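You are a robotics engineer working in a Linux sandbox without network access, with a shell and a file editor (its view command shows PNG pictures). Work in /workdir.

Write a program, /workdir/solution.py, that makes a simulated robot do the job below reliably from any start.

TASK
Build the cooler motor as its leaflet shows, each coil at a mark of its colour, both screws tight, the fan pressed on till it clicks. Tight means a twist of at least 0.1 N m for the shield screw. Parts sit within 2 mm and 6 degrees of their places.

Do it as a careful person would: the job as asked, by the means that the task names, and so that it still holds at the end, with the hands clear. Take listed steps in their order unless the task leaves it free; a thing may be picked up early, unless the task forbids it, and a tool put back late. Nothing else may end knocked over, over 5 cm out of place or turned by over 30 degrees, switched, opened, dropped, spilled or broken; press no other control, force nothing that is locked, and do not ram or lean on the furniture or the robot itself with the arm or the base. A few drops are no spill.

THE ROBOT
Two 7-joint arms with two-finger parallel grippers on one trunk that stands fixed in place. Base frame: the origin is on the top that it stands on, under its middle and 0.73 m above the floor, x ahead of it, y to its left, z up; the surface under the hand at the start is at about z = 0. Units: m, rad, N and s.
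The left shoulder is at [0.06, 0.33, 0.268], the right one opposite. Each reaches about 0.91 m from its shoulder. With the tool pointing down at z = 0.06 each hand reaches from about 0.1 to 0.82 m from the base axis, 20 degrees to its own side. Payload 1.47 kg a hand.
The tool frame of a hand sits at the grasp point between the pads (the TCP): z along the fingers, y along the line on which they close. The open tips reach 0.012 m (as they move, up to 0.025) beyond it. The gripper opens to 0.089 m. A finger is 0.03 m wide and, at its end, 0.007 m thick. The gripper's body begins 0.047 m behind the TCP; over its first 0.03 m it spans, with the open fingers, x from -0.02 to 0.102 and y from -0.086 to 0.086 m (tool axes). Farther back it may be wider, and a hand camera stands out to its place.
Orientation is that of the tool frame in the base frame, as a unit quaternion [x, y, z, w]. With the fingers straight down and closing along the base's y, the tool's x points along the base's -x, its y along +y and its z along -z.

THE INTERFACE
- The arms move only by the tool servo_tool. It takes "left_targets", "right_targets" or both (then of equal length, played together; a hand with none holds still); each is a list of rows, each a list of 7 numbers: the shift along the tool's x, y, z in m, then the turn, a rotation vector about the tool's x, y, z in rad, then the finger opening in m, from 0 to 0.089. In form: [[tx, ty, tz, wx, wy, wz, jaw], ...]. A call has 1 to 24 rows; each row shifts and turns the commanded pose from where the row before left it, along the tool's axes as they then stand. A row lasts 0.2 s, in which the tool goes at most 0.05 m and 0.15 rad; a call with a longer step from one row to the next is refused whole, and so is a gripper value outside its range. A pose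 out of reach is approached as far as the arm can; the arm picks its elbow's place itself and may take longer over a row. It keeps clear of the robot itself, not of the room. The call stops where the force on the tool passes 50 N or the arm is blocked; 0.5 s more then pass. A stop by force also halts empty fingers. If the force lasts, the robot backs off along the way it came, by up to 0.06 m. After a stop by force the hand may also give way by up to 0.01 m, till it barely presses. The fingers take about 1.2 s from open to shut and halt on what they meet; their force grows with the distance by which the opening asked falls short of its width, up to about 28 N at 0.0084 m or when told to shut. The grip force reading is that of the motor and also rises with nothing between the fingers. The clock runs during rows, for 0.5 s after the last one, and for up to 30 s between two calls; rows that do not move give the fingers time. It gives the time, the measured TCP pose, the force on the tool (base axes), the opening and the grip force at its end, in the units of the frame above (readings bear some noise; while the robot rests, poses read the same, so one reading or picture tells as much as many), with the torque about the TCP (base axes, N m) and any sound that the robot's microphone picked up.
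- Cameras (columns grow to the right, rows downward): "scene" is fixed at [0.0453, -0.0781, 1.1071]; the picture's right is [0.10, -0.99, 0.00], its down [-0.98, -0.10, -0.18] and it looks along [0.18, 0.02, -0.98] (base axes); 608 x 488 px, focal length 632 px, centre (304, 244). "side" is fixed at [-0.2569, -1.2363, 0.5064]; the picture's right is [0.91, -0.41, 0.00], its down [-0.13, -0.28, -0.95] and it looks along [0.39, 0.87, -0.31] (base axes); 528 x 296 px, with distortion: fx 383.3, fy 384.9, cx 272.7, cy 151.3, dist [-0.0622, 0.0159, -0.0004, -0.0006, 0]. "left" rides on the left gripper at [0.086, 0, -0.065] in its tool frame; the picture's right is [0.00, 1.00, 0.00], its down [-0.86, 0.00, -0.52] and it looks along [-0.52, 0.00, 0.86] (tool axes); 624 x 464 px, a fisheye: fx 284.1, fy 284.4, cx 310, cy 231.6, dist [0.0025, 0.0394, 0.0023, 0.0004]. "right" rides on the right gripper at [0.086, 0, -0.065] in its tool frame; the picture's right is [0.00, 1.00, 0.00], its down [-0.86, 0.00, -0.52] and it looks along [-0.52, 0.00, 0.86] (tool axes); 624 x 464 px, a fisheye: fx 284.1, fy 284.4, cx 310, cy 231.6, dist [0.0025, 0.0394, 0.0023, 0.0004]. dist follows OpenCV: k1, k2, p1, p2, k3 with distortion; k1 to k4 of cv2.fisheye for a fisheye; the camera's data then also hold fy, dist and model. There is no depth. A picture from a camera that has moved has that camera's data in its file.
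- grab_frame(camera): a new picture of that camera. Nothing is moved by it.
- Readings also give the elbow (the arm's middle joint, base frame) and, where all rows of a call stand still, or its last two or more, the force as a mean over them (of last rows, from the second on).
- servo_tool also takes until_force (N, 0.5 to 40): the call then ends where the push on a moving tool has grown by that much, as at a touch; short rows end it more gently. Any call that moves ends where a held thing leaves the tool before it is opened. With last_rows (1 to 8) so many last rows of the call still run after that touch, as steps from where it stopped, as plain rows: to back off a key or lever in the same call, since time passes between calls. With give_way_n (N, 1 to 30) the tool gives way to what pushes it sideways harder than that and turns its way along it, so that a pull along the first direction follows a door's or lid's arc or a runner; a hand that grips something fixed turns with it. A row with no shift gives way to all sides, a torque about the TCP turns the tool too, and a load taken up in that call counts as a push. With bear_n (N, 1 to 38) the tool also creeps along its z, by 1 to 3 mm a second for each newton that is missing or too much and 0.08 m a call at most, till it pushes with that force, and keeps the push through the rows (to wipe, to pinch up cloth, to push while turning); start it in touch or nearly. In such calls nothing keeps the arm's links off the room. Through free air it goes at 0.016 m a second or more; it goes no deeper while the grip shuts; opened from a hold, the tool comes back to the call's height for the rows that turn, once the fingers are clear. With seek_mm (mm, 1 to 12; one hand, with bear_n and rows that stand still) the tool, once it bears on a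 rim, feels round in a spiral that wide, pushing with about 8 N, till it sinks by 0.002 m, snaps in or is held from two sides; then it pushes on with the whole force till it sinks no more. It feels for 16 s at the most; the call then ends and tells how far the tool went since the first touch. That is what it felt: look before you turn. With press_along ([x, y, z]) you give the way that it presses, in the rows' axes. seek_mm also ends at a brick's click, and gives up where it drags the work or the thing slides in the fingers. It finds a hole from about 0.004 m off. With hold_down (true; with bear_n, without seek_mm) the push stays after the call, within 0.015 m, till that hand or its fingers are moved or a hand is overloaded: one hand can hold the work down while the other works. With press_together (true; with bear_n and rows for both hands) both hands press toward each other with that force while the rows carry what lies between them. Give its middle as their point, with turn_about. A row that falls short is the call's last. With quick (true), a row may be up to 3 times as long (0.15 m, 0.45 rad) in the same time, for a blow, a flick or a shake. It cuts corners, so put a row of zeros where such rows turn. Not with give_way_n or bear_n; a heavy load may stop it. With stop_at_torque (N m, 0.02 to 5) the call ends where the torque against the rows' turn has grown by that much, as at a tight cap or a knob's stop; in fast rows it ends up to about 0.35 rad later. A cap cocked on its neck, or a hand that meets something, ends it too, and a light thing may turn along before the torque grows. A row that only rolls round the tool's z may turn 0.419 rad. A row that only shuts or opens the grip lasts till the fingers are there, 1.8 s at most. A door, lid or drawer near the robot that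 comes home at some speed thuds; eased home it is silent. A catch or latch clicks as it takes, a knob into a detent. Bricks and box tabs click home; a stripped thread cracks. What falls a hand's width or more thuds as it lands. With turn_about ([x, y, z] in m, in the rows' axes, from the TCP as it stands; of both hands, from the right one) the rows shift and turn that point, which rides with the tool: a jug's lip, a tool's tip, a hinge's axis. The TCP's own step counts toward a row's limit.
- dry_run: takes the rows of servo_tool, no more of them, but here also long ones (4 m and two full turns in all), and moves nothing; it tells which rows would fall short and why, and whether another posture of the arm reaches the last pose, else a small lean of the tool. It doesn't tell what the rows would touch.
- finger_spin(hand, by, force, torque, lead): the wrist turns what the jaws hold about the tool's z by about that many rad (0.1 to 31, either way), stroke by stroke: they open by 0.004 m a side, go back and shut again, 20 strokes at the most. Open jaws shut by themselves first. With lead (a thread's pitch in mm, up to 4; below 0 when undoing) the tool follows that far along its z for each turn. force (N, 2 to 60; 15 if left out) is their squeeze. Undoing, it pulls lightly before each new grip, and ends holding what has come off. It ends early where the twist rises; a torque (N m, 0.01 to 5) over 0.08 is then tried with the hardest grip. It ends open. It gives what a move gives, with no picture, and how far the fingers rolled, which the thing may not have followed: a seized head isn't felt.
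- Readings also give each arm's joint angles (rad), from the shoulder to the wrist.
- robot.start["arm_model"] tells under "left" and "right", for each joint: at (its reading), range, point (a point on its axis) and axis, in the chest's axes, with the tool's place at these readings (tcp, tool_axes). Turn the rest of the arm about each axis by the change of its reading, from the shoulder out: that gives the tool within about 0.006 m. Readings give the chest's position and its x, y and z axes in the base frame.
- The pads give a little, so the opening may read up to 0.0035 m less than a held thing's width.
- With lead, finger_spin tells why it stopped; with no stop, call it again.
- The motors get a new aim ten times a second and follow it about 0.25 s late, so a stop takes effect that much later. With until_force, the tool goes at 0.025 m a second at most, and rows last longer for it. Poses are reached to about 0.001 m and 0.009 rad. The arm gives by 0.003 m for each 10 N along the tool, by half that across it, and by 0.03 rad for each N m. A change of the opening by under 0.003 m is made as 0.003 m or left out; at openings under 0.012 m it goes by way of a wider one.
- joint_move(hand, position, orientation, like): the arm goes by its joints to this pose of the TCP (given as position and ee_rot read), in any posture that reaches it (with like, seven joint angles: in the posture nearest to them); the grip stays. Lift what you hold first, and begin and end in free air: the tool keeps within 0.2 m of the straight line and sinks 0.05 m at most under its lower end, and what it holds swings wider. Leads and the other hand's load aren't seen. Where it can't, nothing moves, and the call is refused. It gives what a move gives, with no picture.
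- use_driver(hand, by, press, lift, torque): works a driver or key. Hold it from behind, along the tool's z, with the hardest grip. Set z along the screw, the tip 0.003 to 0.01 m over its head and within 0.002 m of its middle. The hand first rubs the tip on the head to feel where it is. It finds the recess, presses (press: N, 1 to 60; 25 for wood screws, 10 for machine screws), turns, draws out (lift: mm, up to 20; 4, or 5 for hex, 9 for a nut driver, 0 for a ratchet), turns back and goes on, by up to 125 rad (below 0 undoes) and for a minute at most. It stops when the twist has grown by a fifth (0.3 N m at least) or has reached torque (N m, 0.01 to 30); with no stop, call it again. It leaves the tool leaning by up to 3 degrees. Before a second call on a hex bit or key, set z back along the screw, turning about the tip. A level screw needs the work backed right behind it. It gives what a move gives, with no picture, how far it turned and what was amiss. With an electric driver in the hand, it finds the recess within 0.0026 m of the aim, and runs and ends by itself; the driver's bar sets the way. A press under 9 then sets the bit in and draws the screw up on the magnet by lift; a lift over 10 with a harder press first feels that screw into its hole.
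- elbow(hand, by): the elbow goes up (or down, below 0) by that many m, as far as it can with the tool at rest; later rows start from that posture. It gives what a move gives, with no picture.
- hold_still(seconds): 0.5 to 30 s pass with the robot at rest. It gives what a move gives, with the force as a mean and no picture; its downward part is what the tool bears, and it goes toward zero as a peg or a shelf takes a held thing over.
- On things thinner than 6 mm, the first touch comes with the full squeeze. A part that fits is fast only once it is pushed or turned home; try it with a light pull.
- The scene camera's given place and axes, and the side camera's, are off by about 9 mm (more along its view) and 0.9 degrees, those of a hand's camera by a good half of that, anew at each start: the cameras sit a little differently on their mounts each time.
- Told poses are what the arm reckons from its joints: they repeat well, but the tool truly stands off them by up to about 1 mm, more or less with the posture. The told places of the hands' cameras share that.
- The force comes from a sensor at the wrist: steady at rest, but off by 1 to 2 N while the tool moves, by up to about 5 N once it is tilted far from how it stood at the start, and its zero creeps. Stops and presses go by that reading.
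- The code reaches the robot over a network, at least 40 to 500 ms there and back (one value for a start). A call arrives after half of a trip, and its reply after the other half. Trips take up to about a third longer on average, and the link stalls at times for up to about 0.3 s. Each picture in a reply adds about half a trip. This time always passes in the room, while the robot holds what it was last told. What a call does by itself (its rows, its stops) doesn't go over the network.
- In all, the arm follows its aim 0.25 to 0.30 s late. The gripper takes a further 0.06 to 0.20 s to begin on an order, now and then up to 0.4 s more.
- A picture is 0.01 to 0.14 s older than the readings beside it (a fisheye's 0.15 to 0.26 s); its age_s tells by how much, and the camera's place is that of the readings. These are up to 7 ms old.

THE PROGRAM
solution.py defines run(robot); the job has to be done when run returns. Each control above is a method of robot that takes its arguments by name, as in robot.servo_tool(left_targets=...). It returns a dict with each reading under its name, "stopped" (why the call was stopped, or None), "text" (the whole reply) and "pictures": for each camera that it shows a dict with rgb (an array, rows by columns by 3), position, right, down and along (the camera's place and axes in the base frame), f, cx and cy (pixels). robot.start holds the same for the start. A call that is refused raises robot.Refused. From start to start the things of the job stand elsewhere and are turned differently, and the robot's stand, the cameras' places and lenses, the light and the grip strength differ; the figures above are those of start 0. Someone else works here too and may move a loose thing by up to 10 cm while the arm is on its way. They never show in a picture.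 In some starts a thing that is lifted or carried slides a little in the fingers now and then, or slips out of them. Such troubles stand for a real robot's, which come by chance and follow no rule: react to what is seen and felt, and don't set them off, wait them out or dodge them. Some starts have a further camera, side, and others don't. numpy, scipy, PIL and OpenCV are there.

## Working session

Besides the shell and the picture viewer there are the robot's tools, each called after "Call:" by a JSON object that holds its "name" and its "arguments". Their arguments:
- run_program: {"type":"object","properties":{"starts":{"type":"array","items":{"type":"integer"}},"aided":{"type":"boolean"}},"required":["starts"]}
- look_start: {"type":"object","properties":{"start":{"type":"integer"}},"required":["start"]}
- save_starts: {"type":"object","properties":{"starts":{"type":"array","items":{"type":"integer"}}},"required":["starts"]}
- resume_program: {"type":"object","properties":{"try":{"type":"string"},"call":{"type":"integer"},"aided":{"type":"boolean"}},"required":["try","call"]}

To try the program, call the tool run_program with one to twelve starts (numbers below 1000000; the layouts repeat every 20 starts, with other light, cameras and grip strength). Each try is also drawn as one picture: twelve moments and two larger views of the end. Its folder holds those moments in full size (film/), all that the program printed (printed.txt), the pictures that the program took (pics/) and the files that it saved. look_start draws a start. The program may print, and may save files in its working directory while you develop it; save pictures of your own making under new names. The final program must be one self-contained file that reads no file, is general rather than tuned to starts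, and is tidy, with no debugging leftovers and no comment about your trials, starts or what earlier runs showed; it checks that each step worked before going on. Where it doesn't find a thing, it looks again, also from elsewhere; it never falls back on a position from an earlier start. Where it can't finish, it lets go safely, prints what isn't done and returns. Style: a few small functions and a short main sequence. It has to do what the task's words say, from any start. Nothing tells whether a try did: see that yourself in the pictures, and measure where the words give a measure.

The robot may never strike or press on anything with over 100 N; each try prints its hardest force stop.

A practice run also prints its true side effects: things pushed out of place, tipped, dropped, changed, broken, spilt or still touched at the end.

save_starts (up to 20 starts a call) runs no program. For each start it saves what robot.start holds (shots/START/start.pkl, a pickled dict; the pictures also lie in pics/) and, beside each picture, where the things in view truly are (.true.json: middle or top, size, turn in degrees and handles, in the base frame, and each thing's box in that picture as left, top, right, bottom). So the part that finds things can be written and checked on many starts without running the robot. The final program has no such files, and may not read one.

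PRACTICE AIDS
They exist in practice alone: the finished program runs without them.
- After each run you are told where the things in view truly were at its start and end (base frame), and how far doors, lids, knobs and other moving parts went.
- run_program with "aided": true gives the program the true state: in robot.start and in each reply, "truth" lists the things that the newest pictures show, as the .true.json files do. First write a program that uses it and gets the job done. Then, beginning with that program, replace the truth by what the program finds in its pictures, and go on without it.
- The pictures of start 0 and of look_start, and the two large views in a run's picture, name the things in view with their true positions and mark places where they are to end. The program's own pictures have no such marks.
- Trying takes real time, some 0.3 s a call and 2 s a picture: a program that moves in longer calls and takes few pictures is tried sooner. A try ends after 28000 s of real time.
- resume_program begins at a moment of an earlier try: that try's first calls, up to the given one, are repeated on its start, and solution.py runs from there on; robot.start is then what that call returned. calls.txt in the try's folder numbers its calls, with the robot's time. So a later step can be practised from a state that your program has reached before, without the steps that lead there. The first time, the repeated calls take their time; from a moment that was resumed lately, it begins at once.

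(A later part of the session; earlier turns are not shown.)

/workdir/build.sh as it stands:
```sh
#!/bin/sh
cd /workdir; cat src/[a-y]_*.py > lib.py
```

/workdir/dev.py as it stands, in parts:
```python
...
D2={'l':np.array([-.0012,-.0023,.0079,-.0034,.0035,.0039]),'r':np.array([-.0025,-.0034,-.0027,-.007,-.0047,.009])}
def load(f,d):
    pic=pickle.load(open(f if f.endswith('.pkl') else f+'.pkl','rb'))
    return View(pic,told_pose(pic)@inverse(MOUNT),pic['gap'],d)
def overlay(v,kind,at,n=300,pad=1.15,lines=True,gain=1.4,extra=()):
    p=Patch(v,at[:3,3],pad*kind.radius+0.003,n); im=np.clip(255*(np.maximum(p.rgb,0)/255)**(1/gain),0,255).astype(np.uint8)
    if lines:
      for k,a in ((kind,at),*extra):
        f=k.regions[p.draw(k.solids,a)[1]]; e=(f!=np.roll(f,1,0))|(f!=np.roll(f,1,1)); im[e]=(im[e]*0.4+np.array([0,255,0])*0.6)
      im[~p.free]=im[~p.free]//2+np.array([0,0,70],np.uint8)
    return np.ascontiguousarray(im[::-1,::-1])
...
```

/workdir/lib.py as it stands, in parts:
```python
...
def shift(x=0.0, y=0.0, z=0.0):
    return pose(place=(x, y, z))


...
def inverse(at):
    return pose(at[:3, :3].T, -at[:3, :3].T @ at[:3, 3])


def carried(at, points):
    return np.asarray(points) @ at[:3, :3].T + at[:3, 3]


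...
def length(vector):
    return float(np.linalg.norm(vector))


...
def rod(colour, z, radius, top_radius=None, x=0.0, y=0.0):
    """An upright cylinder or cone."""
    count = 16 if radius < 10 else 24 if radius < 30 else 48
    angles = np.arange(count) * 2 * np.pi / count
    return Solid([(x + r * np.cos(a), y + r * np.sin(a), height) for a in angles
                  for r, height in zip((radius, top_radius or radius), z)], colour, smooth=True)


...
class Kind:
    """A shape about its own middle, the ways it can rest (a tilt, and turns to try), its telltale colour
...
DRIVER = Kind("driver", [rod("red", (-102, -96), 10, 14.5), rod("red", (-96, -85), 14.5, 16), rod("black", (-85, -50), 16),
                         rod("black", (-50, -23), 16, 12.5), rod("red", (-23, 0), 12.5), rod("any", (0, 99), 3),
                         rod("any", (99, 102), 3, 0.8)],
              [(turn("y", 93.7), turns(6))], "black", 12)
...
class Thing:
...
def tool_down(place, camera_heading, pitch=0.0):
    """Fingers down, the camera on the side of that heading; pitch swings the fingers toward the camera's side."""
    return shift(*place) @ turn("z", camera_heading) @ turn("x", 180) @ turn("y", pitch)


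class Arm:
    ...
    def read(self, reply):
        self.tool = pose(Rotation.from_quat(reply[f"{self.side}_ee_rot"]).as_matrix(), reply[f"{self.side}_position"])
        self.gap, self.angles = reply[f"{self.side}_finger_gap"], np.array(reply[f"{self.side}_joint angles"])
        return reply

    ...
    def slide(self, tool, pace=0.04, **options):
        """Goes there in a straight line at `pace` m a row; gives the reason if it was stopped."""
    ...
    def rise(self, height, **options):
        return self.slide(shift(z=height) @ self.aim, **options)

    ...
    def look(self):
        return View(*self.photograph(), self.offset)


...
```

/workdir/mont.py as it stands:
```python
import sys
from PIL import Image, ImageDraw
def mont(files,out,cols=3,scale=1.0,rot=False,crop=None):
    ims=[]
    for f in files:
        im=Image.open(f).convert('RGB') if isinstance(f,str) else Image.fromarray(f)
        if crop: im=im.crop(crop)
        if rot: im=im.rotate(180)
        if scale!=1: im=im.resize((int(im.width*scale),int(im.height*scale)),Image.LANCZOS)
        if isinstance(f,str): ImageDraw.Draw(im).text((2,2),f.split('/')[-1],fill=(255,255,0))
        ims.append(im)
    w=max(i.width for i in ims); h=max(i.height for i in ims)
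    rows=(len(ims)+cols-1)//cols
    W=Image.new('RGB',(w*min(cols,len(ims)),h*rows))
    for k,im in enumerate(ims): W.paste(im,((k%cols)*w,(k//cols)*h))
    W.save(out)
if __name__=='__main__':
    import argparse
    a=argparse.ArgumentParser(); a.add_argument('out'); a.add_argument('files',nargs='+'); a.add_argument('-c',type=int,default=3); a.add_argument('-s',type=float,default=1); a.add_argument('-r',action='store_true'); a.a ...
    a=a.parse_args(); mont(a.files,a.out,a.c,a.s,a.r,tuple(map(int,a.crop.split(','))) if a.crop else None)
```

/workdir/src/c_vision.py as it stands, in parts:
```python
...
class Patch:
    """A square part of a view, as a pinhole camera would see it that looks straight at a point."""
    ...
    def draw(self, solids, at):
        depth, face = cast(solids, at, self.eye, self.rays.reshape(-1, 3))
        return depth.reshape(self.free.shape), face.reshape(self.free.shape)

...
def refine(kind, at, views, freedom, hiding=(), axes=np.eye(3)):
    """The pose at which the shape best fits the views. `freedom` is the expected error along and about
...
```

```bash
cd /workdir; cat src/e_arm.py x_collect.py dev.py t13.py
```

```text
# ---------------------------------------------------------------- the arms

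class Trouble(Exception):
    """A step did not go as planned and has to be tried anew."""


def tool_down(place, camera_heading, pitch=0.0):
    """Fingers down, the camera on the side of that heading; pitch swings the fingers toward the camera's side."""
    return shift(*place) @ turn("z", camera_heading) @ turn("x", 180) @ turn("y", pitch)


class Arm:
    def __init__(self, robot, side):
        self.robot, self.side = robot, side
        model, chest = robot.start["arm_model"][side], np.array(robot.start["chest position"])
        self.zero, self.limits = np.array(model["at"]), np.array(model["range"])
        self.axes, self.pivots = unit(np.array(model["axis"])), np.array(model["point"]) + chest
        self.zero_tool = pose(Rotation.from_matrix(np.array(model["tool_axes"]).T).as_matrix(), model["tcp"] + chest)
        self.base = self.pivots[0] * (1, 1, 0)
        self.offset, self.held = np.zeros(6), None
        self.read(robot.start)
        self.aim, self.jaw = self.tool, OPEN
        self.mounts = [inverse(self.tool) @ told_pose(robot.start["pictures"][side])]

    def read(self, reply):
        self.tool = pose(Rotation.from_quat(reply[f"{self.side}_ee_rot"]).as_matrix(), reply[f"{self.side}_position"])
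        self.gap, self.angles = reply[f"{self.side}_finger_gap"], np.array(reply[f"{self.side}_joint angles"])
        return reply

    def chain(self, angles):
        """For rows of joint angles: the tool poses, a point on each joint's axis, and these axes."""
        at, pivots, axes = np.tile(np.eye(4), (len(angles), 1, 1)), [], []
        for pivot, axis, change in zip(self.pivots, self.axes, (angles - self.zero).T):
            pivots.append(at[:, :3, :3] @ pivot + at[:, :3, 3])
            axes.append(at[:, :3, :3] @ axis)
            joint = np.tile(np.eye(4), (len(angles), 1, 1))
            joint[:, :3, :3] = Rotation.from_rotvec(change[:, None] * axis).as_matrix()
            joint[:, :3, 3] = pivot - joint[:, :3, :3] @ pivot
            at = at @ joint
        return at @ self.zero_tool, np.stack(pivots, 1), np.stack(axes, 1)

    def postures(self, tools):
        """Joint angles for each tool pose, and how awkward they are (infinite where out of reach)."""
        tools = np.array(tools)
        wrists = tools[:, :3, 3] - 0.25 * tools[:, :3, 2] - self.base
        angles = np.tile([0, 0.2, 0, 1.4, 0, 1.2, 0], (len(tools), 1))
        angles[:, 0] = np.arctan2(wrists[:, 1], wrists[:, 0]) * self.axes[0, 2]
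        at, _, axes = self.chain(angles)
        angles[:, 6] = np.arctan2((np.cross(at[:, :3, 0], tools[:, :3, 0]) * axes[:, 6]).sum(1),
                                  (at[:, :3, 0] * tools[:, :3, 0]).sum(1))
        ease, bounded = np.array([1, 1, 0.15, 1, 1, 1, 1]), [1, 3, 5]
        for _ in range(30):
            at, pivots, axes = self.chain(angles)
            turning = Rotation.from_matrix(tools[:, :3, :3] @ at[:, :3, :3].transpose(0, 2, 1)).as_rotvec()
            error = np.c_[tools[:, :3, 3] - at[:, :3, 3], 0.3 * turning]
            rates = np.concatenate([np.cross(axes, at[:, None, :3, 3] - pivots), 0.3 * axes], 2) * ease[:, None]
            step = (rates @ np.linalg.solve(rates.transpose(0, 2, 1) @ rates + 1e-4 * np.eye(6), error[..., None]))[..., 0]
            angles += ease * step / np.maximum(1, 2 * np.abs(step).max(1, keepdims=True))
            angles[:, bounded] = np.clip(angles[:, bounded], *(self.limits[bounded] + (0.08, -0.08)).T)
        angles = (angles + np.pi) % (2 * np.pi) - np.pi
        spare = np.minimum(angles - self.limits[:, 0], self.limits[:, 1] - angles)
        stretch = np.linalg.norm(pivots[:, 4] - pivots[:, 1], axis=1)
        cost = (np.abs(angles[:, 2]) + 0.3 * np.abs(angles[:, 4]) + 3 * np.maximum(0.4 - spare, 0).sum(1)
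                + 30 * np.maximum(stretch - 0.6, 0))
        reached = (np.linalg.norm(error, axis=1) < 0.001) & (spare.min(1) > 0.07) & (stretch < LONGEST_STRETCH)
        return angles, np.where(reached, cost, np.inf)

    def jump(self, tool, angles):
        """Goes there by the joints; False if the robot finds no way."""
        try:
            reply = self.read(self.robot.joint_move(
                hand=self.side, position=tool[:3, 3].tolist(), like=np.clip(angles, *self.limits.T).tolist(),
                orientation=Rotation.from_matrix(tool[:3, :3]).as_quat().tolist()))
        except self.robot.Refused:
            return False
        arrived = not reply["stopped"] and length(step_between(self.tool, tool) * (1, 1, 1, 0.1, 0.1, 0.1)) < 0.004
        self.aim = tool if arrived else self.tool
        return arrived

    def rows(self, rows, **options):
        targets = [[*map(float, row), float(self.jaw)] for row in rows]
        return self.read(self.robot.servo_tool(**{f"{self.side}_targets": targets}, **options))

    def slide(self, tool, pace=0.04, **options):
        """Goes there in a straight line at `pace` m a row; gives the reason if it was stopped."""
        whole = step_between(self.aim, tool)
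        count = int(max(length(whole[:3]) / pace, length(whole[3:]) / 0.14)) + 1
        way = [nudged(self.aim, whole * index / count) for index in range(count + 1)]
        for first in range(0, count, 24):
            part = way[first:first + 25]
            stopped = self.rows([step_between(np.eye(4), inverse(a) @ b) for a, b in zip(part, part[1:])],
                                **options)["stopped"]
            self.aim = part[-1]
            if stopped and "on the row" in stopped and "until_force" in options:
                along = unit(whole[:3])
                self.aim = shift(*along * (along @ (self.tool - self.aim)[:3, 3])) @ self.aim
            elif stopped:
                self.aim = self.tool
            if stopped:
                return stopped
        return None

    def rise(self, height, **options):
        return self.slide(shift(z=height) @ self.aim, **options)

    def grip(self, opening):
        self.jaw = opening
        self.rows([np.zeros(6)])

    def photograph(self):
        """A picture, with the tool's pose and the fingers' gap at that moment."""
        picture = self.robot.grab_frame(camera=self.side)["pictures"][self.side]
        self.mounts.append(inverse(self.tool) @ told_pose(picture))
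        mount = np.mean(self.mounts, axis=0)
        self.mount = pose(Rotation.from_matrix(mount[:3, :3]).as_matrix(), mount[:3, 3])
        return picture, told_pose(picture) @ inverse(self.mount), self.gap

    def look(self):
        return View(*self.photograph(), self.offset)


OPEN, LONGEST_STRETCH = 0.089, 0.635

import pickle
DATA=[]; TRUTH={}
def go(arm,tool):
    q,c=arm.postures([tool])
    return np.isfinite(c[0]) and arm.jump(tool,q[0])
def snap(arm,tag):
    rep=arm.robot.grab_frame(camera=arm.side); pic=rep['pictures'][arm.side]
    DATA.append((tag,arm.side,pic,arm.tool,arm.gap,rep['truth']))
    for t in rep['truth']: TRUTH[(t['name'],tuple(t['centre']))]=t
def calibration_poses(arm, H):
    tools=[tool_down((H[0],H[1],z),h)@shift(-back,side)@turn('y',pitch) for z in (.14,.19) for pitch in (0,20) for back in (.05,0,.1) for side in (0,-.04,.04) for h in turns(30)]
    cost=arm.postures(tools)[1]; tools=[t for t,c in zip(tools,cost) if c<1.0]
    seen=np.array([carried(inverse(t@arm.mounts[0]),[H[0],H[1],.04]) for t in tools]); ok=(unit(seen)[:,2]>0.88)&(unit(seen)[:,1]<0.1)
    tools=[t for t,o in zip(tools,ok) if o]; f=np.c_[seen[ok]/0.1,[t[:2,1] for t in tools]]
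    chosen=[0]
    for _ in range(5): chosen.append(int(np.linalg.norm(f[:,None]-f[chosen],axis=2).min(1).argmax()))
    return sorted((tools[i] for i in chosen),key=lambda t:arm.postures([t])[0][0,6])
def run(robot):
    L,R=Arm(robot,'left'),Arm(robot,'right')
    W=np.array([t for t in robot.start['truth'] if 'washer' in t['name']][0]['centre']); H=W+[.115,.182,0]
    for t in robot.start['truth']: TRUTH[(t['name'],tuple(t['centre']))]=t
    park=lambda a: go(a,tool_down(a.base*(1,1.6,1)+(.24,0,.25),np.sign(a.base[1])*40))
    park(R)
    for A,sg in ((L,1),(R,-1)):
        for k,(x,y) in enumerate(((0.24,0.12),(0.44,0.14),(0.33,0.33),(0.44,0.42),(0.42,0.66),(0.22,0.60))):
            if go(A,tool_down((x,sg*y,.25),0,15)): snap(A,f'survey{k}')
            else: print('no survey',k)
        park(A)
    for A in (L,R):
        for t in calibration_poses(A,H):
            if go(A,t): snap(A,'calib')
            else: print('no calib')
        A.rise(0.04); park(A)
    seen=set(); last=None
    for t in sorted(TRUTH.values(),key=lambda t:-t['centre'][1]):
        c=np.array(t['centre']); n=t['name']
        if 'leaflet' in n or 'frame' in n or (n in seen and 'screw' not in n) or abs(c[1]-H[1])>.62: continue
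        A=L if c[1]>0.0 else R
        if not .24<length(c[:2]-A.base[:2])<.66: continue
        if last not in (None,A): park(last)
        seen.add(n); last=A; h=heading(c-A.base)+(70 if c[0]>H[0]+.05 else 0)*np.sign(-A.base[1])
        if go(A,tool_down((c[0],c[1],.15),h)):
            snap(A,'above '+n); z=max(t['foot_top_z'][1]+.035,.06); A.rise(z-.15); snap(A,'hover '+n); A.rise(.15-z)
    pickle.dump((DATA,list(TRUTH.values()),robot.start['arm_model']),open('data.pkl','wb'))
from lib import *
import pickle, time
from mont import mont
np.set_printoptions(precision=4,suppress=True,linewidth=170)
MOUNT=pose(Rotation.from_euler('zxy',[90,0,-31.1],degrees=True).as_matrix(),(0.086,0,-0.0645))
D2={'l':np.array([-.0012,-.0023,.0079,-.0034,.0035,.0039]),'r':np.array([-.0025,-.0034,-.0027,-.007,-.0047,.009])}
def load(f,d):
    pic=pickle.load(open(f if f.endswith('.pkl') else f+'.pkl','rb'))
    return View(pic,told_pose(pic)@inverse(MOUNT),pic['gap'],d)
def overlay(v,kind,at,n=300,pad=1.15,lines=True,gain=1.4,extra=()):
    p=Patch(v,at[:3,3],pad*kind.radius+0.003,n); im=np.clip(255*(np.maximum(p.rgb,0)/255)**(1/gain),0,255).astype(np.uint8)
    if lines:
      for k,a in ((kind,at),*extra):
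        f=k.regions[p.draw(k.solids,a)[1]]; e=(f!=np.roll(f,1,0))|(f!=np.roll(f,1,1)); im[e]=(im[e]*0.4+np.array([0,255,0])*0.6)
      im[~p.free]=im[~p.free]//2+np.array([0,0,70],np.uint8)
    return np.ascontiguousarray(im[::-1,::-1])
def txt(im,s,y=12):
    cv2.putText(im,s,(2,y),0,0.42,(255,255,0),1); return im
KN={'washer':WASHER,'bearing':BEARING,'red pole':RED_COIL,'yellow pole':YELLOW_COIL,'rotor spacer':SPACER,'cage rotor':ROTOR,'motor shield':SHIELD,'shield screw':SCREW,'slinger':SLINGER,'fan':FAN,'screwdriver':DRIVER,'frame':HOUSING,'leaflet':LEAFLET}
def kind_of(t):
    return next((k for n,k in KN.items() if n in t['name']),None)
def true_pose(t):
    k=kind_of(t); y=t['yaw']
    if k in (SHIELD,HOUSING,LEAFLET): y+=90
    at=shift(*t['centre'])@turn('z',y)
    if k is DRIVER: at=at@k.stances[0][0]
    return at
def dataset(d):
    data,truth,model=pickle.load(open(f'runs/{d}/data.pkl','rb')); return data,truth
def views_of(data,off):
    return [View(pic,told_pose(pic)@inverse(MOUNT),gap,off[side]) for tag,side,pic,tool,gap,tr in data]
from dev import *
import sys
OFF=pickle.load(open('off.pkl','rb'))
for d in sys.argv[1:]:
    data,truth=dataset(d); data=[x for x in data if x[0].startswith('survey')]; vs=views_of(data,OFF[d]); W=np.array([t for t in truth if 'washer' in t['name']][0]['centre']); H=W+[.115,.182,0]
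    B=Bench([(.06,.33,0),(.06,-.33,0)]); T=[]
    for k in KINDS:
        t0=time.time(); B.search([k],vs,((-0.05,.72),(H[1]-.62,H[1]+.6))); T.append(time.time()-t0)
    print(np.round(T,1))
    for t in truth:
        k=kind_of(t); c=np.array(t['centre']); b=min(B.of(k),key=lambda x:length(x.place-c),default=None)
        if b is None or length(b.place-c)>.002 or ('coil' in k.name and abs((heading(b.at[:3,0])-t['yaw']+180)%360-180)>4): print('  BAD',k.name,c,t['yaw'],t['tilt'],b and (b.place,heading(b.at[:3,0]),b.at[2,2]))
    pickle.dump([(t.kind.name,t.at) for t in B.things],open(f'runs/{d}/found.pkl','wb'))
```

```bash
cd /workdir; cat t11.py; echo ------; cat e10.py; echo ------; cat e11.py; echo -----; cat e12.py; echo ----; cat mont.py
```

```text
from dev import *
import cam,sys,os
OFF=pickle.load(open('off.pkl','rb')) if os.path.exists('off.pkl') else {}
for d in sys.argv[1:]:
    data,truth=dataset(d); W=np.array([t for t in truth if 'washer' in t['name']][0]['centre']); H=W+[.115,.182,0]
    print(d,len(data),sorted(t['name'].split()[-1] for t in truth if 'coil' not in t['name']))
    OFF[d]={}
    for side in ('left','right'):
        vs=[cam.View(x[2]) for x in data if x[0]=='calib' and x[1]==side]
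        x=cam.ba(vs,[H[0],H[1],.0422],verbose=False); print(side,len(vs),x); OFF[d][side]=x[5:]
pickle.dump(OFF,open('off.pkl','wb'))
data,truth=dataset(sys.argv[2])
mont([x[2]['rgb'] for x in data if x[0].startswith('survey')]+[x[2]['rgb'] for x in data if x[0]=='calib' and x[1]=='left'],'v/a.jpg',6,0.42,False)
------
def flat_pick(A,c,ang):
    a=hdir(ang); head=np.array([*c,0.0])+0.009*a
    R=min((down(ang),down(ang+180)),key=lambda R:abs(wrapd(np.degrees(np.arctan2(*(-R.apply([1,0,0]))[1::-1]))-natural(A,head))))
    hop(A,head+[0,0,0.16],R); A.grip(0.022); A.z(0.032); A.z(0.02,step=0.002,until_force=3); A.say('table'); A.z(A.cp[2]+0.001); z=A.cp[2]; A.grip(0); A.say('grip'); A.z(0.08,step=0.02); A.say('lift')
    return R,z
def screw(A,c,ang,lug,out,tag,gx=-0.0116,gz=0.0221):
    a=hdir(ang); head=np.array([*c,0.0053])+0.0098*a; ph=np.radians(50)
    R=axes(UP,-(np.cos(ph)*UP+np.sin(ph)*a)); g=np.array([gx,0,gz])
    p=head-R.apply(g)+[0,0,0.0002]
    A.z(max(0.17,A.p[2])); hop(A,p+[0,0,0.14],R); A.grip(0.022); A.z(p[2]+0.012); A.snap('sp'+tag); A.z(p[2]-0.006,step=0.002,until_force=3); A.say('table'); print(p); A.z(A.cp[2]+0.001); A.grip(0); A.say('grip'); A.snap('sg'+tag)
    g=A.R.inv().apply(head-A.p); print('g',g)
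    A.z(0.17,step=0.02); A.say('lift'); A.snap('sh'+tag); A.still(1); tru(A,'shield screw')
    if A.gap<0.004: return False
    ph=np.radians(31); R=axes(hdir(out),-(np.cos(ph)*UP+np.sin(ph)*hdir(out)))
    p=np.array([*lug,0.078])-R.apply(g)
    hop(A,p+[0,0,0.07],R); A.go(p,R); A.say('over'); A.snap('so'+tag); A.still(1); tru(A,'shield screw')
    A.z(p[2]-0.025,step=0.0015,until_force=3); A.say('touch'); print('head z',(A.p+A.R.apply(g))[2]); tru(A,'shield screw'); A.snap('st'+tag)
    if (A.p+A.R.apply(g))[2]>0.068:
        A.still(3,bear_n=5,seek_mm=4,press_along=[float(x) for x in A.R.inv().apply(-UP)]); A.say('seek'); print('head z',(A.p+A.R.apply(g))[2]); tru(A,'shield screw'); A.snap('ss'+tag)
    A.grip(0.02); tru(A,'shield screw'); A.z(0.17); A.snap('si'+tag); A.still(1); tru(A,'shield screw')
    return True
def run(robot):
    L=Arm(robot,'left'); R=Arm(robot,'right')
    H=np.array([0.355,0.0103])
    hop(L,[0.3,0.35,0.25],down(180))
    R.z(0.2); R.snap('a0')
    screw(R,[0.385,-0.1620],47,H+[-0.001,0.066],90,'2',-0.0095,0.0205)
    R0,z=flat_pick(R,[0.4975,-0.2025],-27); R.snap('fp')
    R1=Rot.from_euler('z',-63,degrees=True)*R0
    hop(R,[0.40,-0.12,0.08],R1); R.z(z+0.001,step=0.01); R.grip(0.02); R.z(0.1); R.snap('fq'); R.still(1); c=np.array(tru(R,'shield screw')['centre'])
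    screw(R,c[:2],-90,H+[-0.001,-0.066],-90,'1')
    hop(R,[0.3,-0.4,0.2],down(180))
------
def run(robot):
    L=Arm(robot,'left'); R=Arm(robot,'right')
    H=np.array([0.355,0.0103])
    a=hdir(97); c=np.array([0.32,-0.261,0.015]); butt=c-0.102*a
    Rg=axes(a,-UP); p=butt+0.072*a; p[2]=0.028
    hop(R,p+[0,0,0.13],Rg); R.grip(0.05); R.snap('d0'); R.z(0.028,step=0.02); R.grip(0); R.say('driver'); R.snap('dg'); R.z(0.16); R.say('lift'); R.snap('dh'); R.still(1); tru(R,'driver')
    M=np.array([0.33,-0.12,0.22]); s=np.sqrt(.5)
    Rg=axes([0,-s,-s],[0,s,-s]); hop(R,M,Rg); R.say('offer')
    ax=Rg.apply([1,0,0]); b=M+Rg.apply([-0.072,0,0.013])
    Rt=axes([1,0,0],ax); pt=b+0.018*ax
    L.grip(0.055); hop(L,pt-0.08*ax,Rt); L.snap('t0'); L.go(pt,Rt,step=0.01); L.snap('t1'); L.grip(0); L.say('taken'); R.take(L.rep); R.say('giver'); R.grip(0.05); R.go(M-Rg.apply([0,0,0.08])); L.take(R.rep); L.say('held'); L.snap('t3')
    hop(R,[0.3,-0.4,0.2],down(180)); L.take(R.rep)
    hop(L,[0.30,-0.10,0.30],down(180)); L.snap('t4'); L.still(1); tru(L,'driver')
    L.z(0.21); L.z(0.17,step=0.002,until_force=2); L.say('tip on table'); L.snap('t5'); L.z(0.30); L.snap('t6')
    hop(L,[H[0],H[1]+0.066,0.30],down(180)); L.z(0.262); L.snap('t7')
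-----
def run(robot):
    L=Arm(robot,'left'); R=Arm(robot,'right')
    H=np.array([0.355,0.0103]); tip=np.array([0.001,-0.005,0.1867])
    for k,sg in enumerate((1,)):
        Rd=down(180)
        p=np.array([H[0],H[1]+sg*0.066,0.066])-Rd.apply(tip)
        L.go(p,Rd,step=0.02); L.snap(f'a{k}'); L.say('before')
        for n in range(5):
            rep=L.take(robot.use_driver(hand='left',by=100,press=10,lift=4,torque=0.2)); L.sync(); L.say('after'); print(rep['text'][-300:], L.R.apply([0,0,1]),L.p+L.R.apply(tip))
            L.snap(f'b{k}{n}'); L.still(1); tru(L,'shield screw',[H[0],H[1]+sg*0.066,0.05]); tru(L,'frame')
            if rep['stopped']: break
    L.z(0.31); L.snap('c')
----
import sys
from PIL import Image, ImageDraw
def mont(files,out,cols=3,scale=1.0,rot=False,crop=None):
    ims=[]
    for f in files:
        im=Image.open(f).convert('RGB') if isinstance(f,str) else Image.fromarray(f)
        if crop: im=im.crop(crop)
        if rot: im=im.rotate(180)
        if scale!=1: im=im.resize((int(im.width*scale),int(im.height*scale)),Image.LANCZOS)
        if isinstance(f,str): ImageDraw.Draw(im).text((2,2),f.split('/')[-1],fill=(255,255,0))
        ims.append(im)
    w=max(i.width for i in ims); h=max(i.height for i in ims)
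    rows=(len(ims)+cols-1)//cols
    W=Image.new('RGB',(w*min(cols,len(ims)),h*rows))
    for k,im in enumerate(ims): W.paste(im,((k%cols)*w,(k//cols)*h))
    W.save(out)
if __name__=='__main__':
    import argparse
    a=argparse.ArgumentParser(); a.add_argument('out'); a.add_argument('files',nargs='+'); a.add_argument('-c',type=int,default=3); a.add_argument('-s',type=float,default=1); a.add_argument('-r',action='store_true'); a.add_argument('--crop')
    a=a.parse_args(); mont(a.files,a.out,a.c,a.s,a.r,tuple(map(int,a.crop.split(','))) if a.crop else None)
```

View /workdir/start0/pics/000_scene.png

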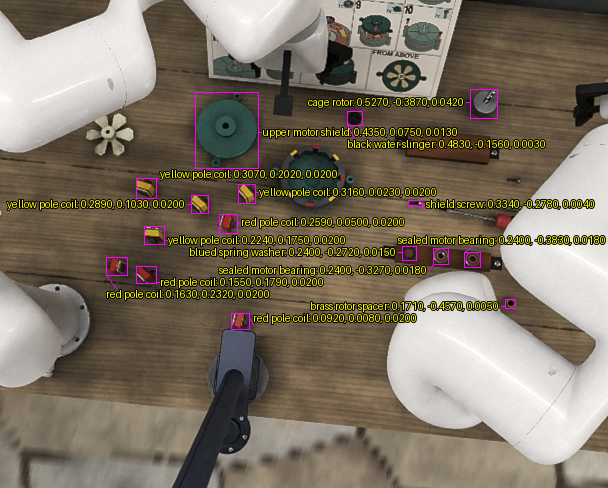

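```bash
cd /workdir; sed -n 1,200p xlib.py | cut -c1-260; tail -5 runs/014_start2/calls.txt | cut -c1-300; ls runs/015_start2 runs/014_start2; cat runs/015_start2/printed.txt | cut -c1-600
```

```text
import numpy as np, cv2, pickle, time
from scipy.spatial.transform import Rotation as Rot
np.set_printoptions(precision=4, suppress=True, linewidth=160)
DOWN = Rot.from_quat([0,1,0,0])
def down(yaw=0., pitch=0., roll=0.):
    """yaw about base z; pitch about tool y (deg), roll about tool x"""
    return Rot.from_euler('z', yaw, degrees=True)*DOWN*Rot.from_euler('y', pitch, degrees=True)*Rot.from_euler('x', roll, degrees=True)
def reach(g): return float(np.interp(g,[0,.016,.026,.036,.05,.07,.089],[.0248,.0251,.025,.0244,.0226,.0186,.0124]))
class Arm:
    def __init__(s, robot, side):
        s.r=robot; s.side=side; s.take(robot.start); s.jaw=min(0.089,s.gap) if s.gf<8 else 0.; s.sync()
    def sync(s): s.cp=s.p.copy(); s.cR=s.R
    def take(s, rep):
        s.rep=rep; h=s.side
        s.p=np.array(rep[h+'_position']); s.R=Rot.from_quat(rep[h+'_ee_rot']); s.gap=rep[h+'_finger_gap']
        s.F=np.array(rep[h+'_ft_force']); s.M=np.array(rep[h+'_moment']); s.q=np.array(rep[h+'_joint angles']); s.gf=rep[h+'_finger_force']
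        ex=[l for l in rep['text'].split('\n') if not l.startswith(('t:','left_','right_','chest','left joints','right joints')) and 'changed by as much as was asked' not in l and 'mean' not in l]
        if ex: print('   >>',rep['t'],ex)
        return rep
    def rows(s, rows, **kw):
        p0=s.cp.copy()
        rep=s.take(s.r.servo_tool(**{s.side+'_targets':[[float(x) for x in r] for r in rows]}, **kw))
        for r in rows: s.cp=s.cp+s.cR.apply(r[:3]); s.cR=s.cR*Rot.from_rotvec(r[3:6])
        if rep['stopped'] and 'until_force' in kw and 'on the row' in rep['stopped']:
            d=s.cp-p0; d/=np.linalg.norm(d); s.cp=p0+d*((s.p-p0)@d)
        elif rep['stopped'] or 'bear_n' in kw or 'give_way_n' in kw: s.sync()
        return rep
    def plan(s, p, R, jaw, step=0.045, astep=0.14):
        d=np.array(p)-s.cp; w=(s.cR.inv()*R).as_rotvec()
        n=max(1,int(np.ceil(max(np.linalg.norm(d)/step, np.linalg.norm(w)/astep))))
        rows=[]; Rc=s.cR
        for i in range(n):
            rows.append([*Rc.inv().apply(d/n), *(w/n), jaw]); Rc=Rc*Rot.from_rotvec(w/n)
        return rows
    def go(s, p=None, R=None, jaw=None, step=0.045, astep=0.14, **kw):
        if jaw is not None: s.jaw=jaw
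        p=s.cp if p is None else p; R=s.cR if R is None else R
        rows=s.plan(p,R,s.jaw,step,astep)
        for i in range(0,len(rows),24):
            rep=s.rows(rows[i:i+24], **kw)
            if rep['stopped']: break
        s.err=s.p-np.array(p); s.aerr=(R.inv()*s.R).as_rotvec()
        return rep
    def z(s,z,**kw): return s.go([*s.cp[:2],z],**kw)
    def grip(s, jaw, n=1):
        s.jaw=jaw; return s.rows([[0,0,0,0,0,0,jaw]]*n)
    def still(s,n=3,**kw): return s.rows([[0,0,0,0,0,0,s.jaw]]*n,**kw)
    def say(s, tag=''):
        print(tag, s.side[0],'t',s.rep['t'],'p',s.p*1000,'F',s.F,'M',s.M,'gap',s.gap,'gf',s.gf,'STOP' if s.rep['stopped'] else '')
    def snap(s, name, cam=None):
        cam=cam or s.side
        rep=s.r.grab_frame(camera=cam); pic=rep['pictures'][cam]
        pic=dict(pic); pic['tcp']=s.p; pic['rot']=s.R.as_quat(); pic['gap']=s.gap; pic['truth']=rep.get('truth'); pic['q']=s.q
        pickle.dump(pic, open(name+'.pkl','wb'))
        return pic
    def true(s,i,show=True):
        t=s.rep['truth'][i]
        if show: print('   TRUE',t['name'],t['centre'],t['yaw'],t['tilt'],t['foot_top_z'])
        return np.array(t['centre']),t['yaw']
CAM=np.array([0.086,0,-0.065])
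def view(A, target, yaw, pitch, elev, dist, name, lift=None):
    """camera at dist from target, seen under elevation elev, from azimuth yaw"""
    R=down(yaw,pitch); e=np.radians(elev); y=np.radians(yaw)
    c=np.array(target)+dist*np.array([-np.cos(e)*np.cos(y),-np.cos(e)*np.sin(y),np.sin(e)])
    p=c-R.apply(CAM)
    if lift:
        A.go([*A.p[:2],max(lift,A.p[2])]); A.go([*p[:2],max(lift,p[2])],R)
    A.go(p,R)
    if A.rep['stopped'] or np.linalg.norm(A.err)>0.004: A.say(name); print(A.err)
    return A.snap(name)
class Kin:
    def __init__(s, start, side):
        m=start['arm_model'][side]; o=np.array(start['chest position'])
        s.at=np.array(m['at']); s.rng=np.array(m['range']); s.pt=np.array(m['point'])+o; s.ax=np.array(m['axis']); s.ax/=np.linalg.norm(s.ax,axis=1)[:,None]
        s.tcp=np.array(m['tcp'])+o; s.Rt=Rot.from_matrix(np.array(m['tool_axes']).T).as_matrix(); s.sg=s.ax[0,2]
    def fk(s,q):
        Rs=Rot.from_rotvec(s.ax*(np.array(q)-s.at)[:,None]).as_matrix()
        R=np.eye(3); t=np.zeros(3); P=[]; A=[]
        for i in range(7):
            P.append(R@s.pt[i]+t); A.append(R@s.ax[i]); t=t+R@(s.pt[i]-Rs[i]@s.pt[i]); R=R@Rs[i]
        return R@s.tcp+t, R@s.Rt, np.array(P), np.array(A)
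    def ik(s,p,R,q=None,q3=0.):
        R=R.as_matrix()
        if q is None:
            w=np.array(p)-0.25*R[:,2]-s.pt[0]; az=np.arctan2(w[1],w[0])
            q=np.array([az*s.sg,0.2,q3,1.4,0,1.2,0.])
            _,Rc,_,A=s.fk(q); q[6]=np.arctan2(np.cross(Rc[:,0],R[:,0])@A[6],Rc[:,0]@R[:,0])
        q=np.array(q,float); free=[0,1,3,4,5,6]
        for _ in range(60):
            pc,Rc,P,A=s.fk(q); e=np.r_[p-pc,0.3*Rot.from_matrix(R@Rc.T).as_rotvec()]
            if np.linalg.norm(e)<1e-4: break
            J=np.r_[np.cross(A,pc-P).T,0.3*A.T][:,free]
            d=J.T@np.linalg.solve(J@J.T+1e-4*np.eye(6),e); q[free]+=d/max(1,np.abs(d).max()/0.5)
        q[[0,4,6]]=(q[[0,4,6]]+np.pi)%(2*np.pi)-np.pi
        return q,np.linalg.norm(e)
def jump(A,p,R,like=None):
    K=Kin(MODEL,A.side)
    if like is None: like,e=K.ik(np.array(p),R)
    try:
        A.take(A.r.joint_move(hand=A.side,position=[float(x) for x in p],orientation=[float(x) for x in R.as_quat()],like=[float(x) for x in np.clip(like,K.rng[:,0],K.rng[:,1])]))
    except A.r.Refused as e:
        print('REFUSED',e); return False
    A.err=A.p-p; A.like=like; A.cp=np.array(p,float); A.cR=R
    return True

def jview(A, target, yaw, pitch, elev, dist, name, lift=0.14):
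    R=down(yaw,pitch); e=np.radians(elev); y=np.radians(yaw)
    c=np.array(target)+dist*np.array([-np.cos(e)*np.cos(y),-np.cos(e)*np.sin(y),np.sin(e)])
    p=c-R.apply(CAM)
    if A.p[2]<lift-0.01: A.go([*A.p[:2],lift])
    if not jump(A,np.array([*p[:2],max(lift,p[2])]),R): return
    A.go(p,R)
    print(name,'like',A.like,'q',A.q,A.err,A.rep['stopped'],A.rep['t'])
    A.take(A.r.hold_still(seconds=0.5))
    return A.snap(name)
def things(rep,name): return [t for t in rep['truth'] if name in t['name']]
MODEL={'arm_model': {'left': {'at': [0.59935, 0.25831, 0.16528, 1.72177, -0.04538, 1.16571, -2.3644], 'range': [[-3.05433, 3.05433], [-2.02458, 2.05949], [-3.05433, 3.05433], [-0.05236, 3.15905], [-3.05433, 3.05433], [-1.65806, 3.10669], [-3.05433, 3.05433]], 
def natural(A,p):
    b=np.array([0.06,0.33 if A.side=='left' else -0.33]); return np.degrees(np.arctan2(p[1]-b[1],p[0]-b[0]))+180
def wrapd(a): return (a+180)%360-180
def apick(A,i,yaw,tipz,opening,width,off=0.):
    c,y=A.true(i)
    for k in range(3):
        p=c+off*np.array([np.cos(np.radians(y)),np.sin(np.radians(y)),0]); Y=yaw(y) if callable(yaw) else yaw
        jump(A,np.array([*p[:2],tipz+0.08]),down(Y)); A.grip(opening)
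        A.snap(f'pre{i}'); A.still(1)
        c2,y=A.true(i,False)
        if np.linalg.norm(c2-c)<0.001: break
        c=c2; print('MOVED')
    A.z(tipz+reach(width),step=0.015); A.say('at'); A.snap(f'at{i}'); A.grip(0.); A.say('gripped'); A.z(0.13,step=0.02); A.say('lifted'); A.snap(f'held{i}'); A.still(1); A.true(i)
def best_like(A,p,R):
    K=Kin(MODEL,A.side); best=None
    for q3 in (0,0.5,-0.5,1.0,-1.0):
        q,e=K.ik(np.array(p),R,q3=q3)
        if e>1e-3: continue
        m=np.minimum(q-K.rng[:,0],K.rng[:,1]-q)
        if m.min()<0.03: continue
        c=abs(q3)+0.3*abs(q[4])+np.sum(np.maximum(0,0.35-m))*3
        if best is None or c<best[0]: best=(c,q)
    return None if best is None else best[1]
def hop(A,p,R):
    q=best_like(A,p,R)
    if q is None: print('no IK',p); return False
    return jump(A,np.array(p),R,q)
def axes(x,z):
    z=np.array(z,float); z/=np.linalg.norm(z); x=np.array(x,float); x-=z*(x@z); x/=np.linalg.norm(x)
    return Rot.from_matrix(np.array([x,np.cross(z,x),z]).T)
def hdir(a): return np.array([np.cos(np.radians(a)),np.sin(np.radians(a)),0])
UP=np.array([0,0,1.])

def tru(A,name,near=None,show=True):
    ts=[t for t in A.rep['truth'] if name in t['name']]
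    if not ts: print('   TRUE none',name); return None
    t=min(ts,key=lambda t:np.linalg.norm(np.array(t['centre'])-(A.p if near is None else near)))
    if show: print('   TRUE',t['name'],t['centre'],t['yaw'],t['tilt'],t.get('foot_top_z'))
    return t
441 841.6 s use_driver
442 841.8 s grab_frame
443 842.9 s servo_tool
444 844.3 s servo_tool
445 844.5 s grab_frame
runs/014_start2:
a0.pkl
a1.pkl
b00.pkl
b01.pkl
b10.pkl
b11.pkl
b12.pkl
c.pkl
calls.txt
film
film.png
pics
printed.txt
solution.py

runs/015_start2:
a0.pkl
b00.pkl
c.pkl
calls.txt
film
film.png
pics
printed.txt
solution.py
before l t 564.8 p [353.6  71.2 253.4] F [ 0.1 -0.3 -1.1] M [0.04 0.   0.01] gap 0.03 gf 27.9 
   >> 587.7 ['turned: 0.0', 'stopped: the bit has slid off the head']
after l t 587.7 p [349.   82.7 244.9] F [ 0.  -0.1 -1.3] M [ 0.03 -0.01  0.01] gap 0.03 gf 27.9 STOP
 0.0496
right_finger_force: 0.1
right_joint angles: [-0.272, -0.792, -0.009, 2.772, -0.009, 1.159, -0.272]
right_elbow: [-0.1059, -0.2842, 0.5111]
chest position: [0.0, -0.0001, 0.2679]
chest axes: [[1.0, 0.0, 0.0], [0.0, 1.0, 0.0], [0.0, 0.0, 1.0]]
turned: 0.0
stopped: the bit has slid off the head [-0.0518 -0.034  -0.9981] [0.3444 0.0769 0.0583]
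   TRUE shield screw [0.355, 0.076, 0.048] 75.0 0 [0.036, 0.06]
   TRUE cooler motor frame [0.355, 0.01, 0.021] -90.0 0 [0.0, 0.042]
```

```bash
cd /workdir; ./build.sh; cat > t15.py <<'E'
from dev import *
ims=[]
for f in ('runs/015_start2/a0','runs/014_start2/a0','runs/014_start2/a1','runs/015_start2/b00'):
    v=load(f,D2['l']); pic=v.picture
    tool=v.tool
    print(f,tool[:3,3],tool[:3,2],[ (t['name'],t['centre'],t['yaw'],t['tilt']) for t in (pic['truth'] or []) if 'screw' in t['name']])
    at=tool@shift(0,0,0.1867-0.102)
    for k in range(2):
        at=refine(DRIVER,at,[v],(4,4,3,3,3,0.01),axes=at[:3,:3])
        loc=inverse(tool)@at; print('  tip in tool',carried(loc,[0,0,.102])*1000,'axis',loc[:3,2])
    ims+= [overlay(v,DRIVER,at,400,0.9)]
    tip=carried(at,[0,0,.102]); p=Patch(v,tip,0.025,400); im=np.clip(255*(np.maximum(p.rgb,0)/255)**(1/1.4),0,255).astype(np.uint8); ims.append(np.ascontiguousarray(im[::-1,::-1]))
    ff=DRIVER.regions[p.draw(DRIVER.solids,at)[1]]; e=(ff!=np.roll(ff,1,0))|(ff!=np.roll(ff,1,1)); im=im.copy(); im[e]=(0,255,0); ims.append(np.ascontiguousarray(im[::-1,::-1]))
mont(ims,'v/a.jpg',6,0.7)
E
OMP_NUM_THREADS=1 python3 t15.py
```

```text
runs/015_start2/a0 [0.3543 0.0719 0.2534] [-0.0003  0.0067 -1.    ] [('shield screw', [0.355, -0.056, 0.048], -116.0, 0), ('shield screw', [0.355, 0.076, 0.048], 75.0, 0), ('red cross screwdriver', [0.354, 0.071, 0.168], -60.0, 90)]
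  tip in tool [ -1.9748  -6.7328 189.7308] axis [ 0.0046 -0.0349  0.9994]
  tip in tool [ -2.2978  -6.5397 190.3668] axis [ 0.005  -0.0334  0.9994]
runs/014_start2/a0 [0.3537 0.0649 0.2522] [ 0.0027 -0.0054 -1.    ] [('shield screw', [0.355, -0.056, 0.048], -116.0, 0), ('shield screw', [0.355, 0.076, 0.048], 75.0, 0), ('red cross screwdriver', [0.354, 0.063, 0.167], -68.0, 89)]
  tip in tool [ -1.589   -6.901  189.5657] axis [ 0.0062 -0.0365  0.9993]
  tip in tool [ -2.3127  -6.6383 190.1437] axis [ 0.0043 -0.034   0.9994]
runs/014_start2/a1 [ 0.3558 -0.0557  0.253 ] [-0.0049 -0.0637 -0.998 ] [('shield screw', [0.355, -0.056, 0.048], -116.0, 0), ('shield screw', [0.355, 0.076, 0.048], 70.0, 0), ('red cross screwdriver', [0.355, -0.064, 0.168], -95.0, 84)]
  tip in tool [ -5.032   -3.3502 183.8956] axis [-0.042  -0.0166  0.999 ]
  tip in tool [ -5.3508  -3.2857 183.3662] axis [-0.0462 -0.0156  0.9988]
runs/015_start2/b00 [0.3488 0.083  0.2443] [-0.0513 -0.0355 -0.9981] [('shield screw', [0.355, -0.056, 0.048], -116.0, 0), ('shield screw', [0.355, 0.076, 0.048], 75.0, 0), ('red cross screwdriver', [0.343, 0.079, 0.16], -148.0, 85)]
  tip in tool [ -2.1688  -6.5534 190.5668] axis [ 0.0074 -0.0341  0.9994]
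  tip in tool [ -2.1149  -6.7519 190.89  ] axis [ 0.0092 -0.0357  0.9993]
```

View /workdir/v/a.jpg

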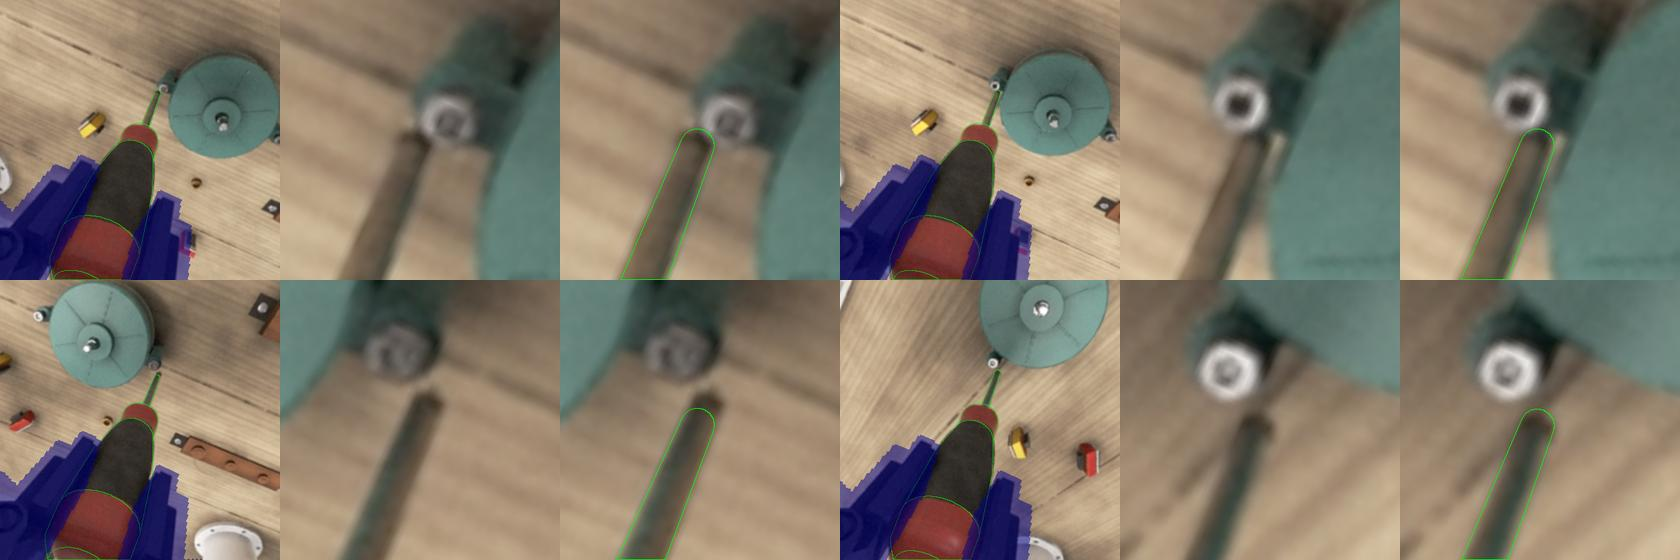

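```bash
cd /workdir; cat > xdev.py <<'E'


import pickle
np.set_printoptions(precision=4,suppress=True,linewidth=170)
D2={'left':np.array([-.0012,-.0023,.0079,-.0034,.0035,.0039]),'right':np.array([-.0025,-.0034,-.0027,-.007,-.0047,.009])}
class Proxy:
    def __init__(s,robot,start): s.r=robot; s.start=start
    def __getattr__(s,n): return getattr(s.r,n)
def resumed(robot,n,off):
    st=pickle.load(open(f'/workdir/shots/{n}/start.pkl','rb'))
    arms=[Arm(Proxy(robot,st),side) for side in ('left','right')]
    for a in arms:
        a.read(robot.start); a.aim=a.tool; a.jaw=a.gap if robot.start[a.side+'_finger_force']<8 else 0.; a.offset=off[a.side]
    return arms
def keep(v,name): pickle.dump(dict(v.picture,gap=v.gap),open(name+'.pkl','wb')); return v
def tru(robot,name):
    for t in robot.hold_still(seconds=0.5)['truth']:
        if name in t['name']: print('   TRUE',t['name'],t['centre'],t['yaw'],t['tilt'],t.get('foot_top_z'))
def extra(rep): return [l for l in rep['text'].split('\n') if not l.startswith(('t:','left_','right_','chest'))]
E
cat > x1.py <<'E'
BIT=Kind("bit",[rod("any",(-25,17),3),rod("any",(17,20),3,1.2)],[])
HEAD=Kind("head",[rod("screw",(-4,0),5.5)],[])
def aim_bit(A,tip,head,tag):
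    v=keep(A.look(),tag)
    at=refine(BIT,v.tool@tip@shift(z=-0.02),[v],(3,3,0.01,1,1,0.01),axes=v.tool[:3,:3])@shift(z=0.02)
    hd=refine(HEAD,head,[v],(2,2,0.01,.01,.01,.01),hiding=[Thing(DRIVER,at@shift(z=-.102))])
    print(tag,'tip',at[:3,3]*1000,'in tool',(inverse(v.tool)@at)[:3,3]*1000,'head',hd[:3,3]*1000,'tool z',v.tool[:3,2])
    return inverse(v.tool)@at,at,hd
def run(robot):
    L,R=resumed(robot,2,D2)
    H=np.array([0.355,0.0103])
    tru(robot,'screw')
    v=keep(L.look(),'a')
    at=refine(DRIVER,v.tool@shift(z=0.1867-0.102),[v],(4,4,3,3,3,0.01),axes=v.tool[:3,:3])
    tip=inverse(v.tool)@at@shift(z=.102); print(tip)
    for sg in (1,-1):
        head=shift(H[0],H[1]+sg*.066,0.060)
        T=tool_down((0,0,0),0); T=shift(*(head[:3,3]+[0,0,.02]-carried(T,tip[:3,3])))@T
        L.slide(shift(z=.03)@T); L.slide(T)
        tip,at,head=aim_bit(L,tip,head,f'b{sg}')
        L.slide(shift(*(head[:3,3]+[0,0,.008]-at[:3,3]))@L.aim)
        tip,at,head=aim_bit(L,tip,head,f'c{sg}')
        print(L.slide(shift(*(head[:3,3]+[0,0,-.008]-at[:3,3]))@L.aim,pace=.001,until_force=2))
        z=carried(L.tool,tip[:3,3])[2]; print('tip z at touch',z); tip=shift(z=z-0.060)@tip
        tru(robot,'screw')
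        L.rise(0.007)
        for k in range(3):
            tip,at,head=aim_bit(L,tip,head,f'd{sg}{k}')
            e=(head[:3,3]-at[:3,3])*(1,1,0)
            if length(e)<0.0008: break
            T=shift(*e)@L.aim; L.rise(0.004); L.slide(T)
        for n in range(5):
            rep=L.read(robot.use_driver(hand='left',by=100,press=10,lift=4,torque=0.2)); L.aim=L.tool
            print(rep['t'],extra(rep),L.tool[:3,2],carried(L.tool,tip[:3,3]))
            tru(robot,'screw'); keep(L.look(),f'e{sg}{n}')
            if rep['stopped']: break
        L.rise(0.05)
E
cat lib.py xdev.py x1.py > solution.py
```

```text
(no output)
```

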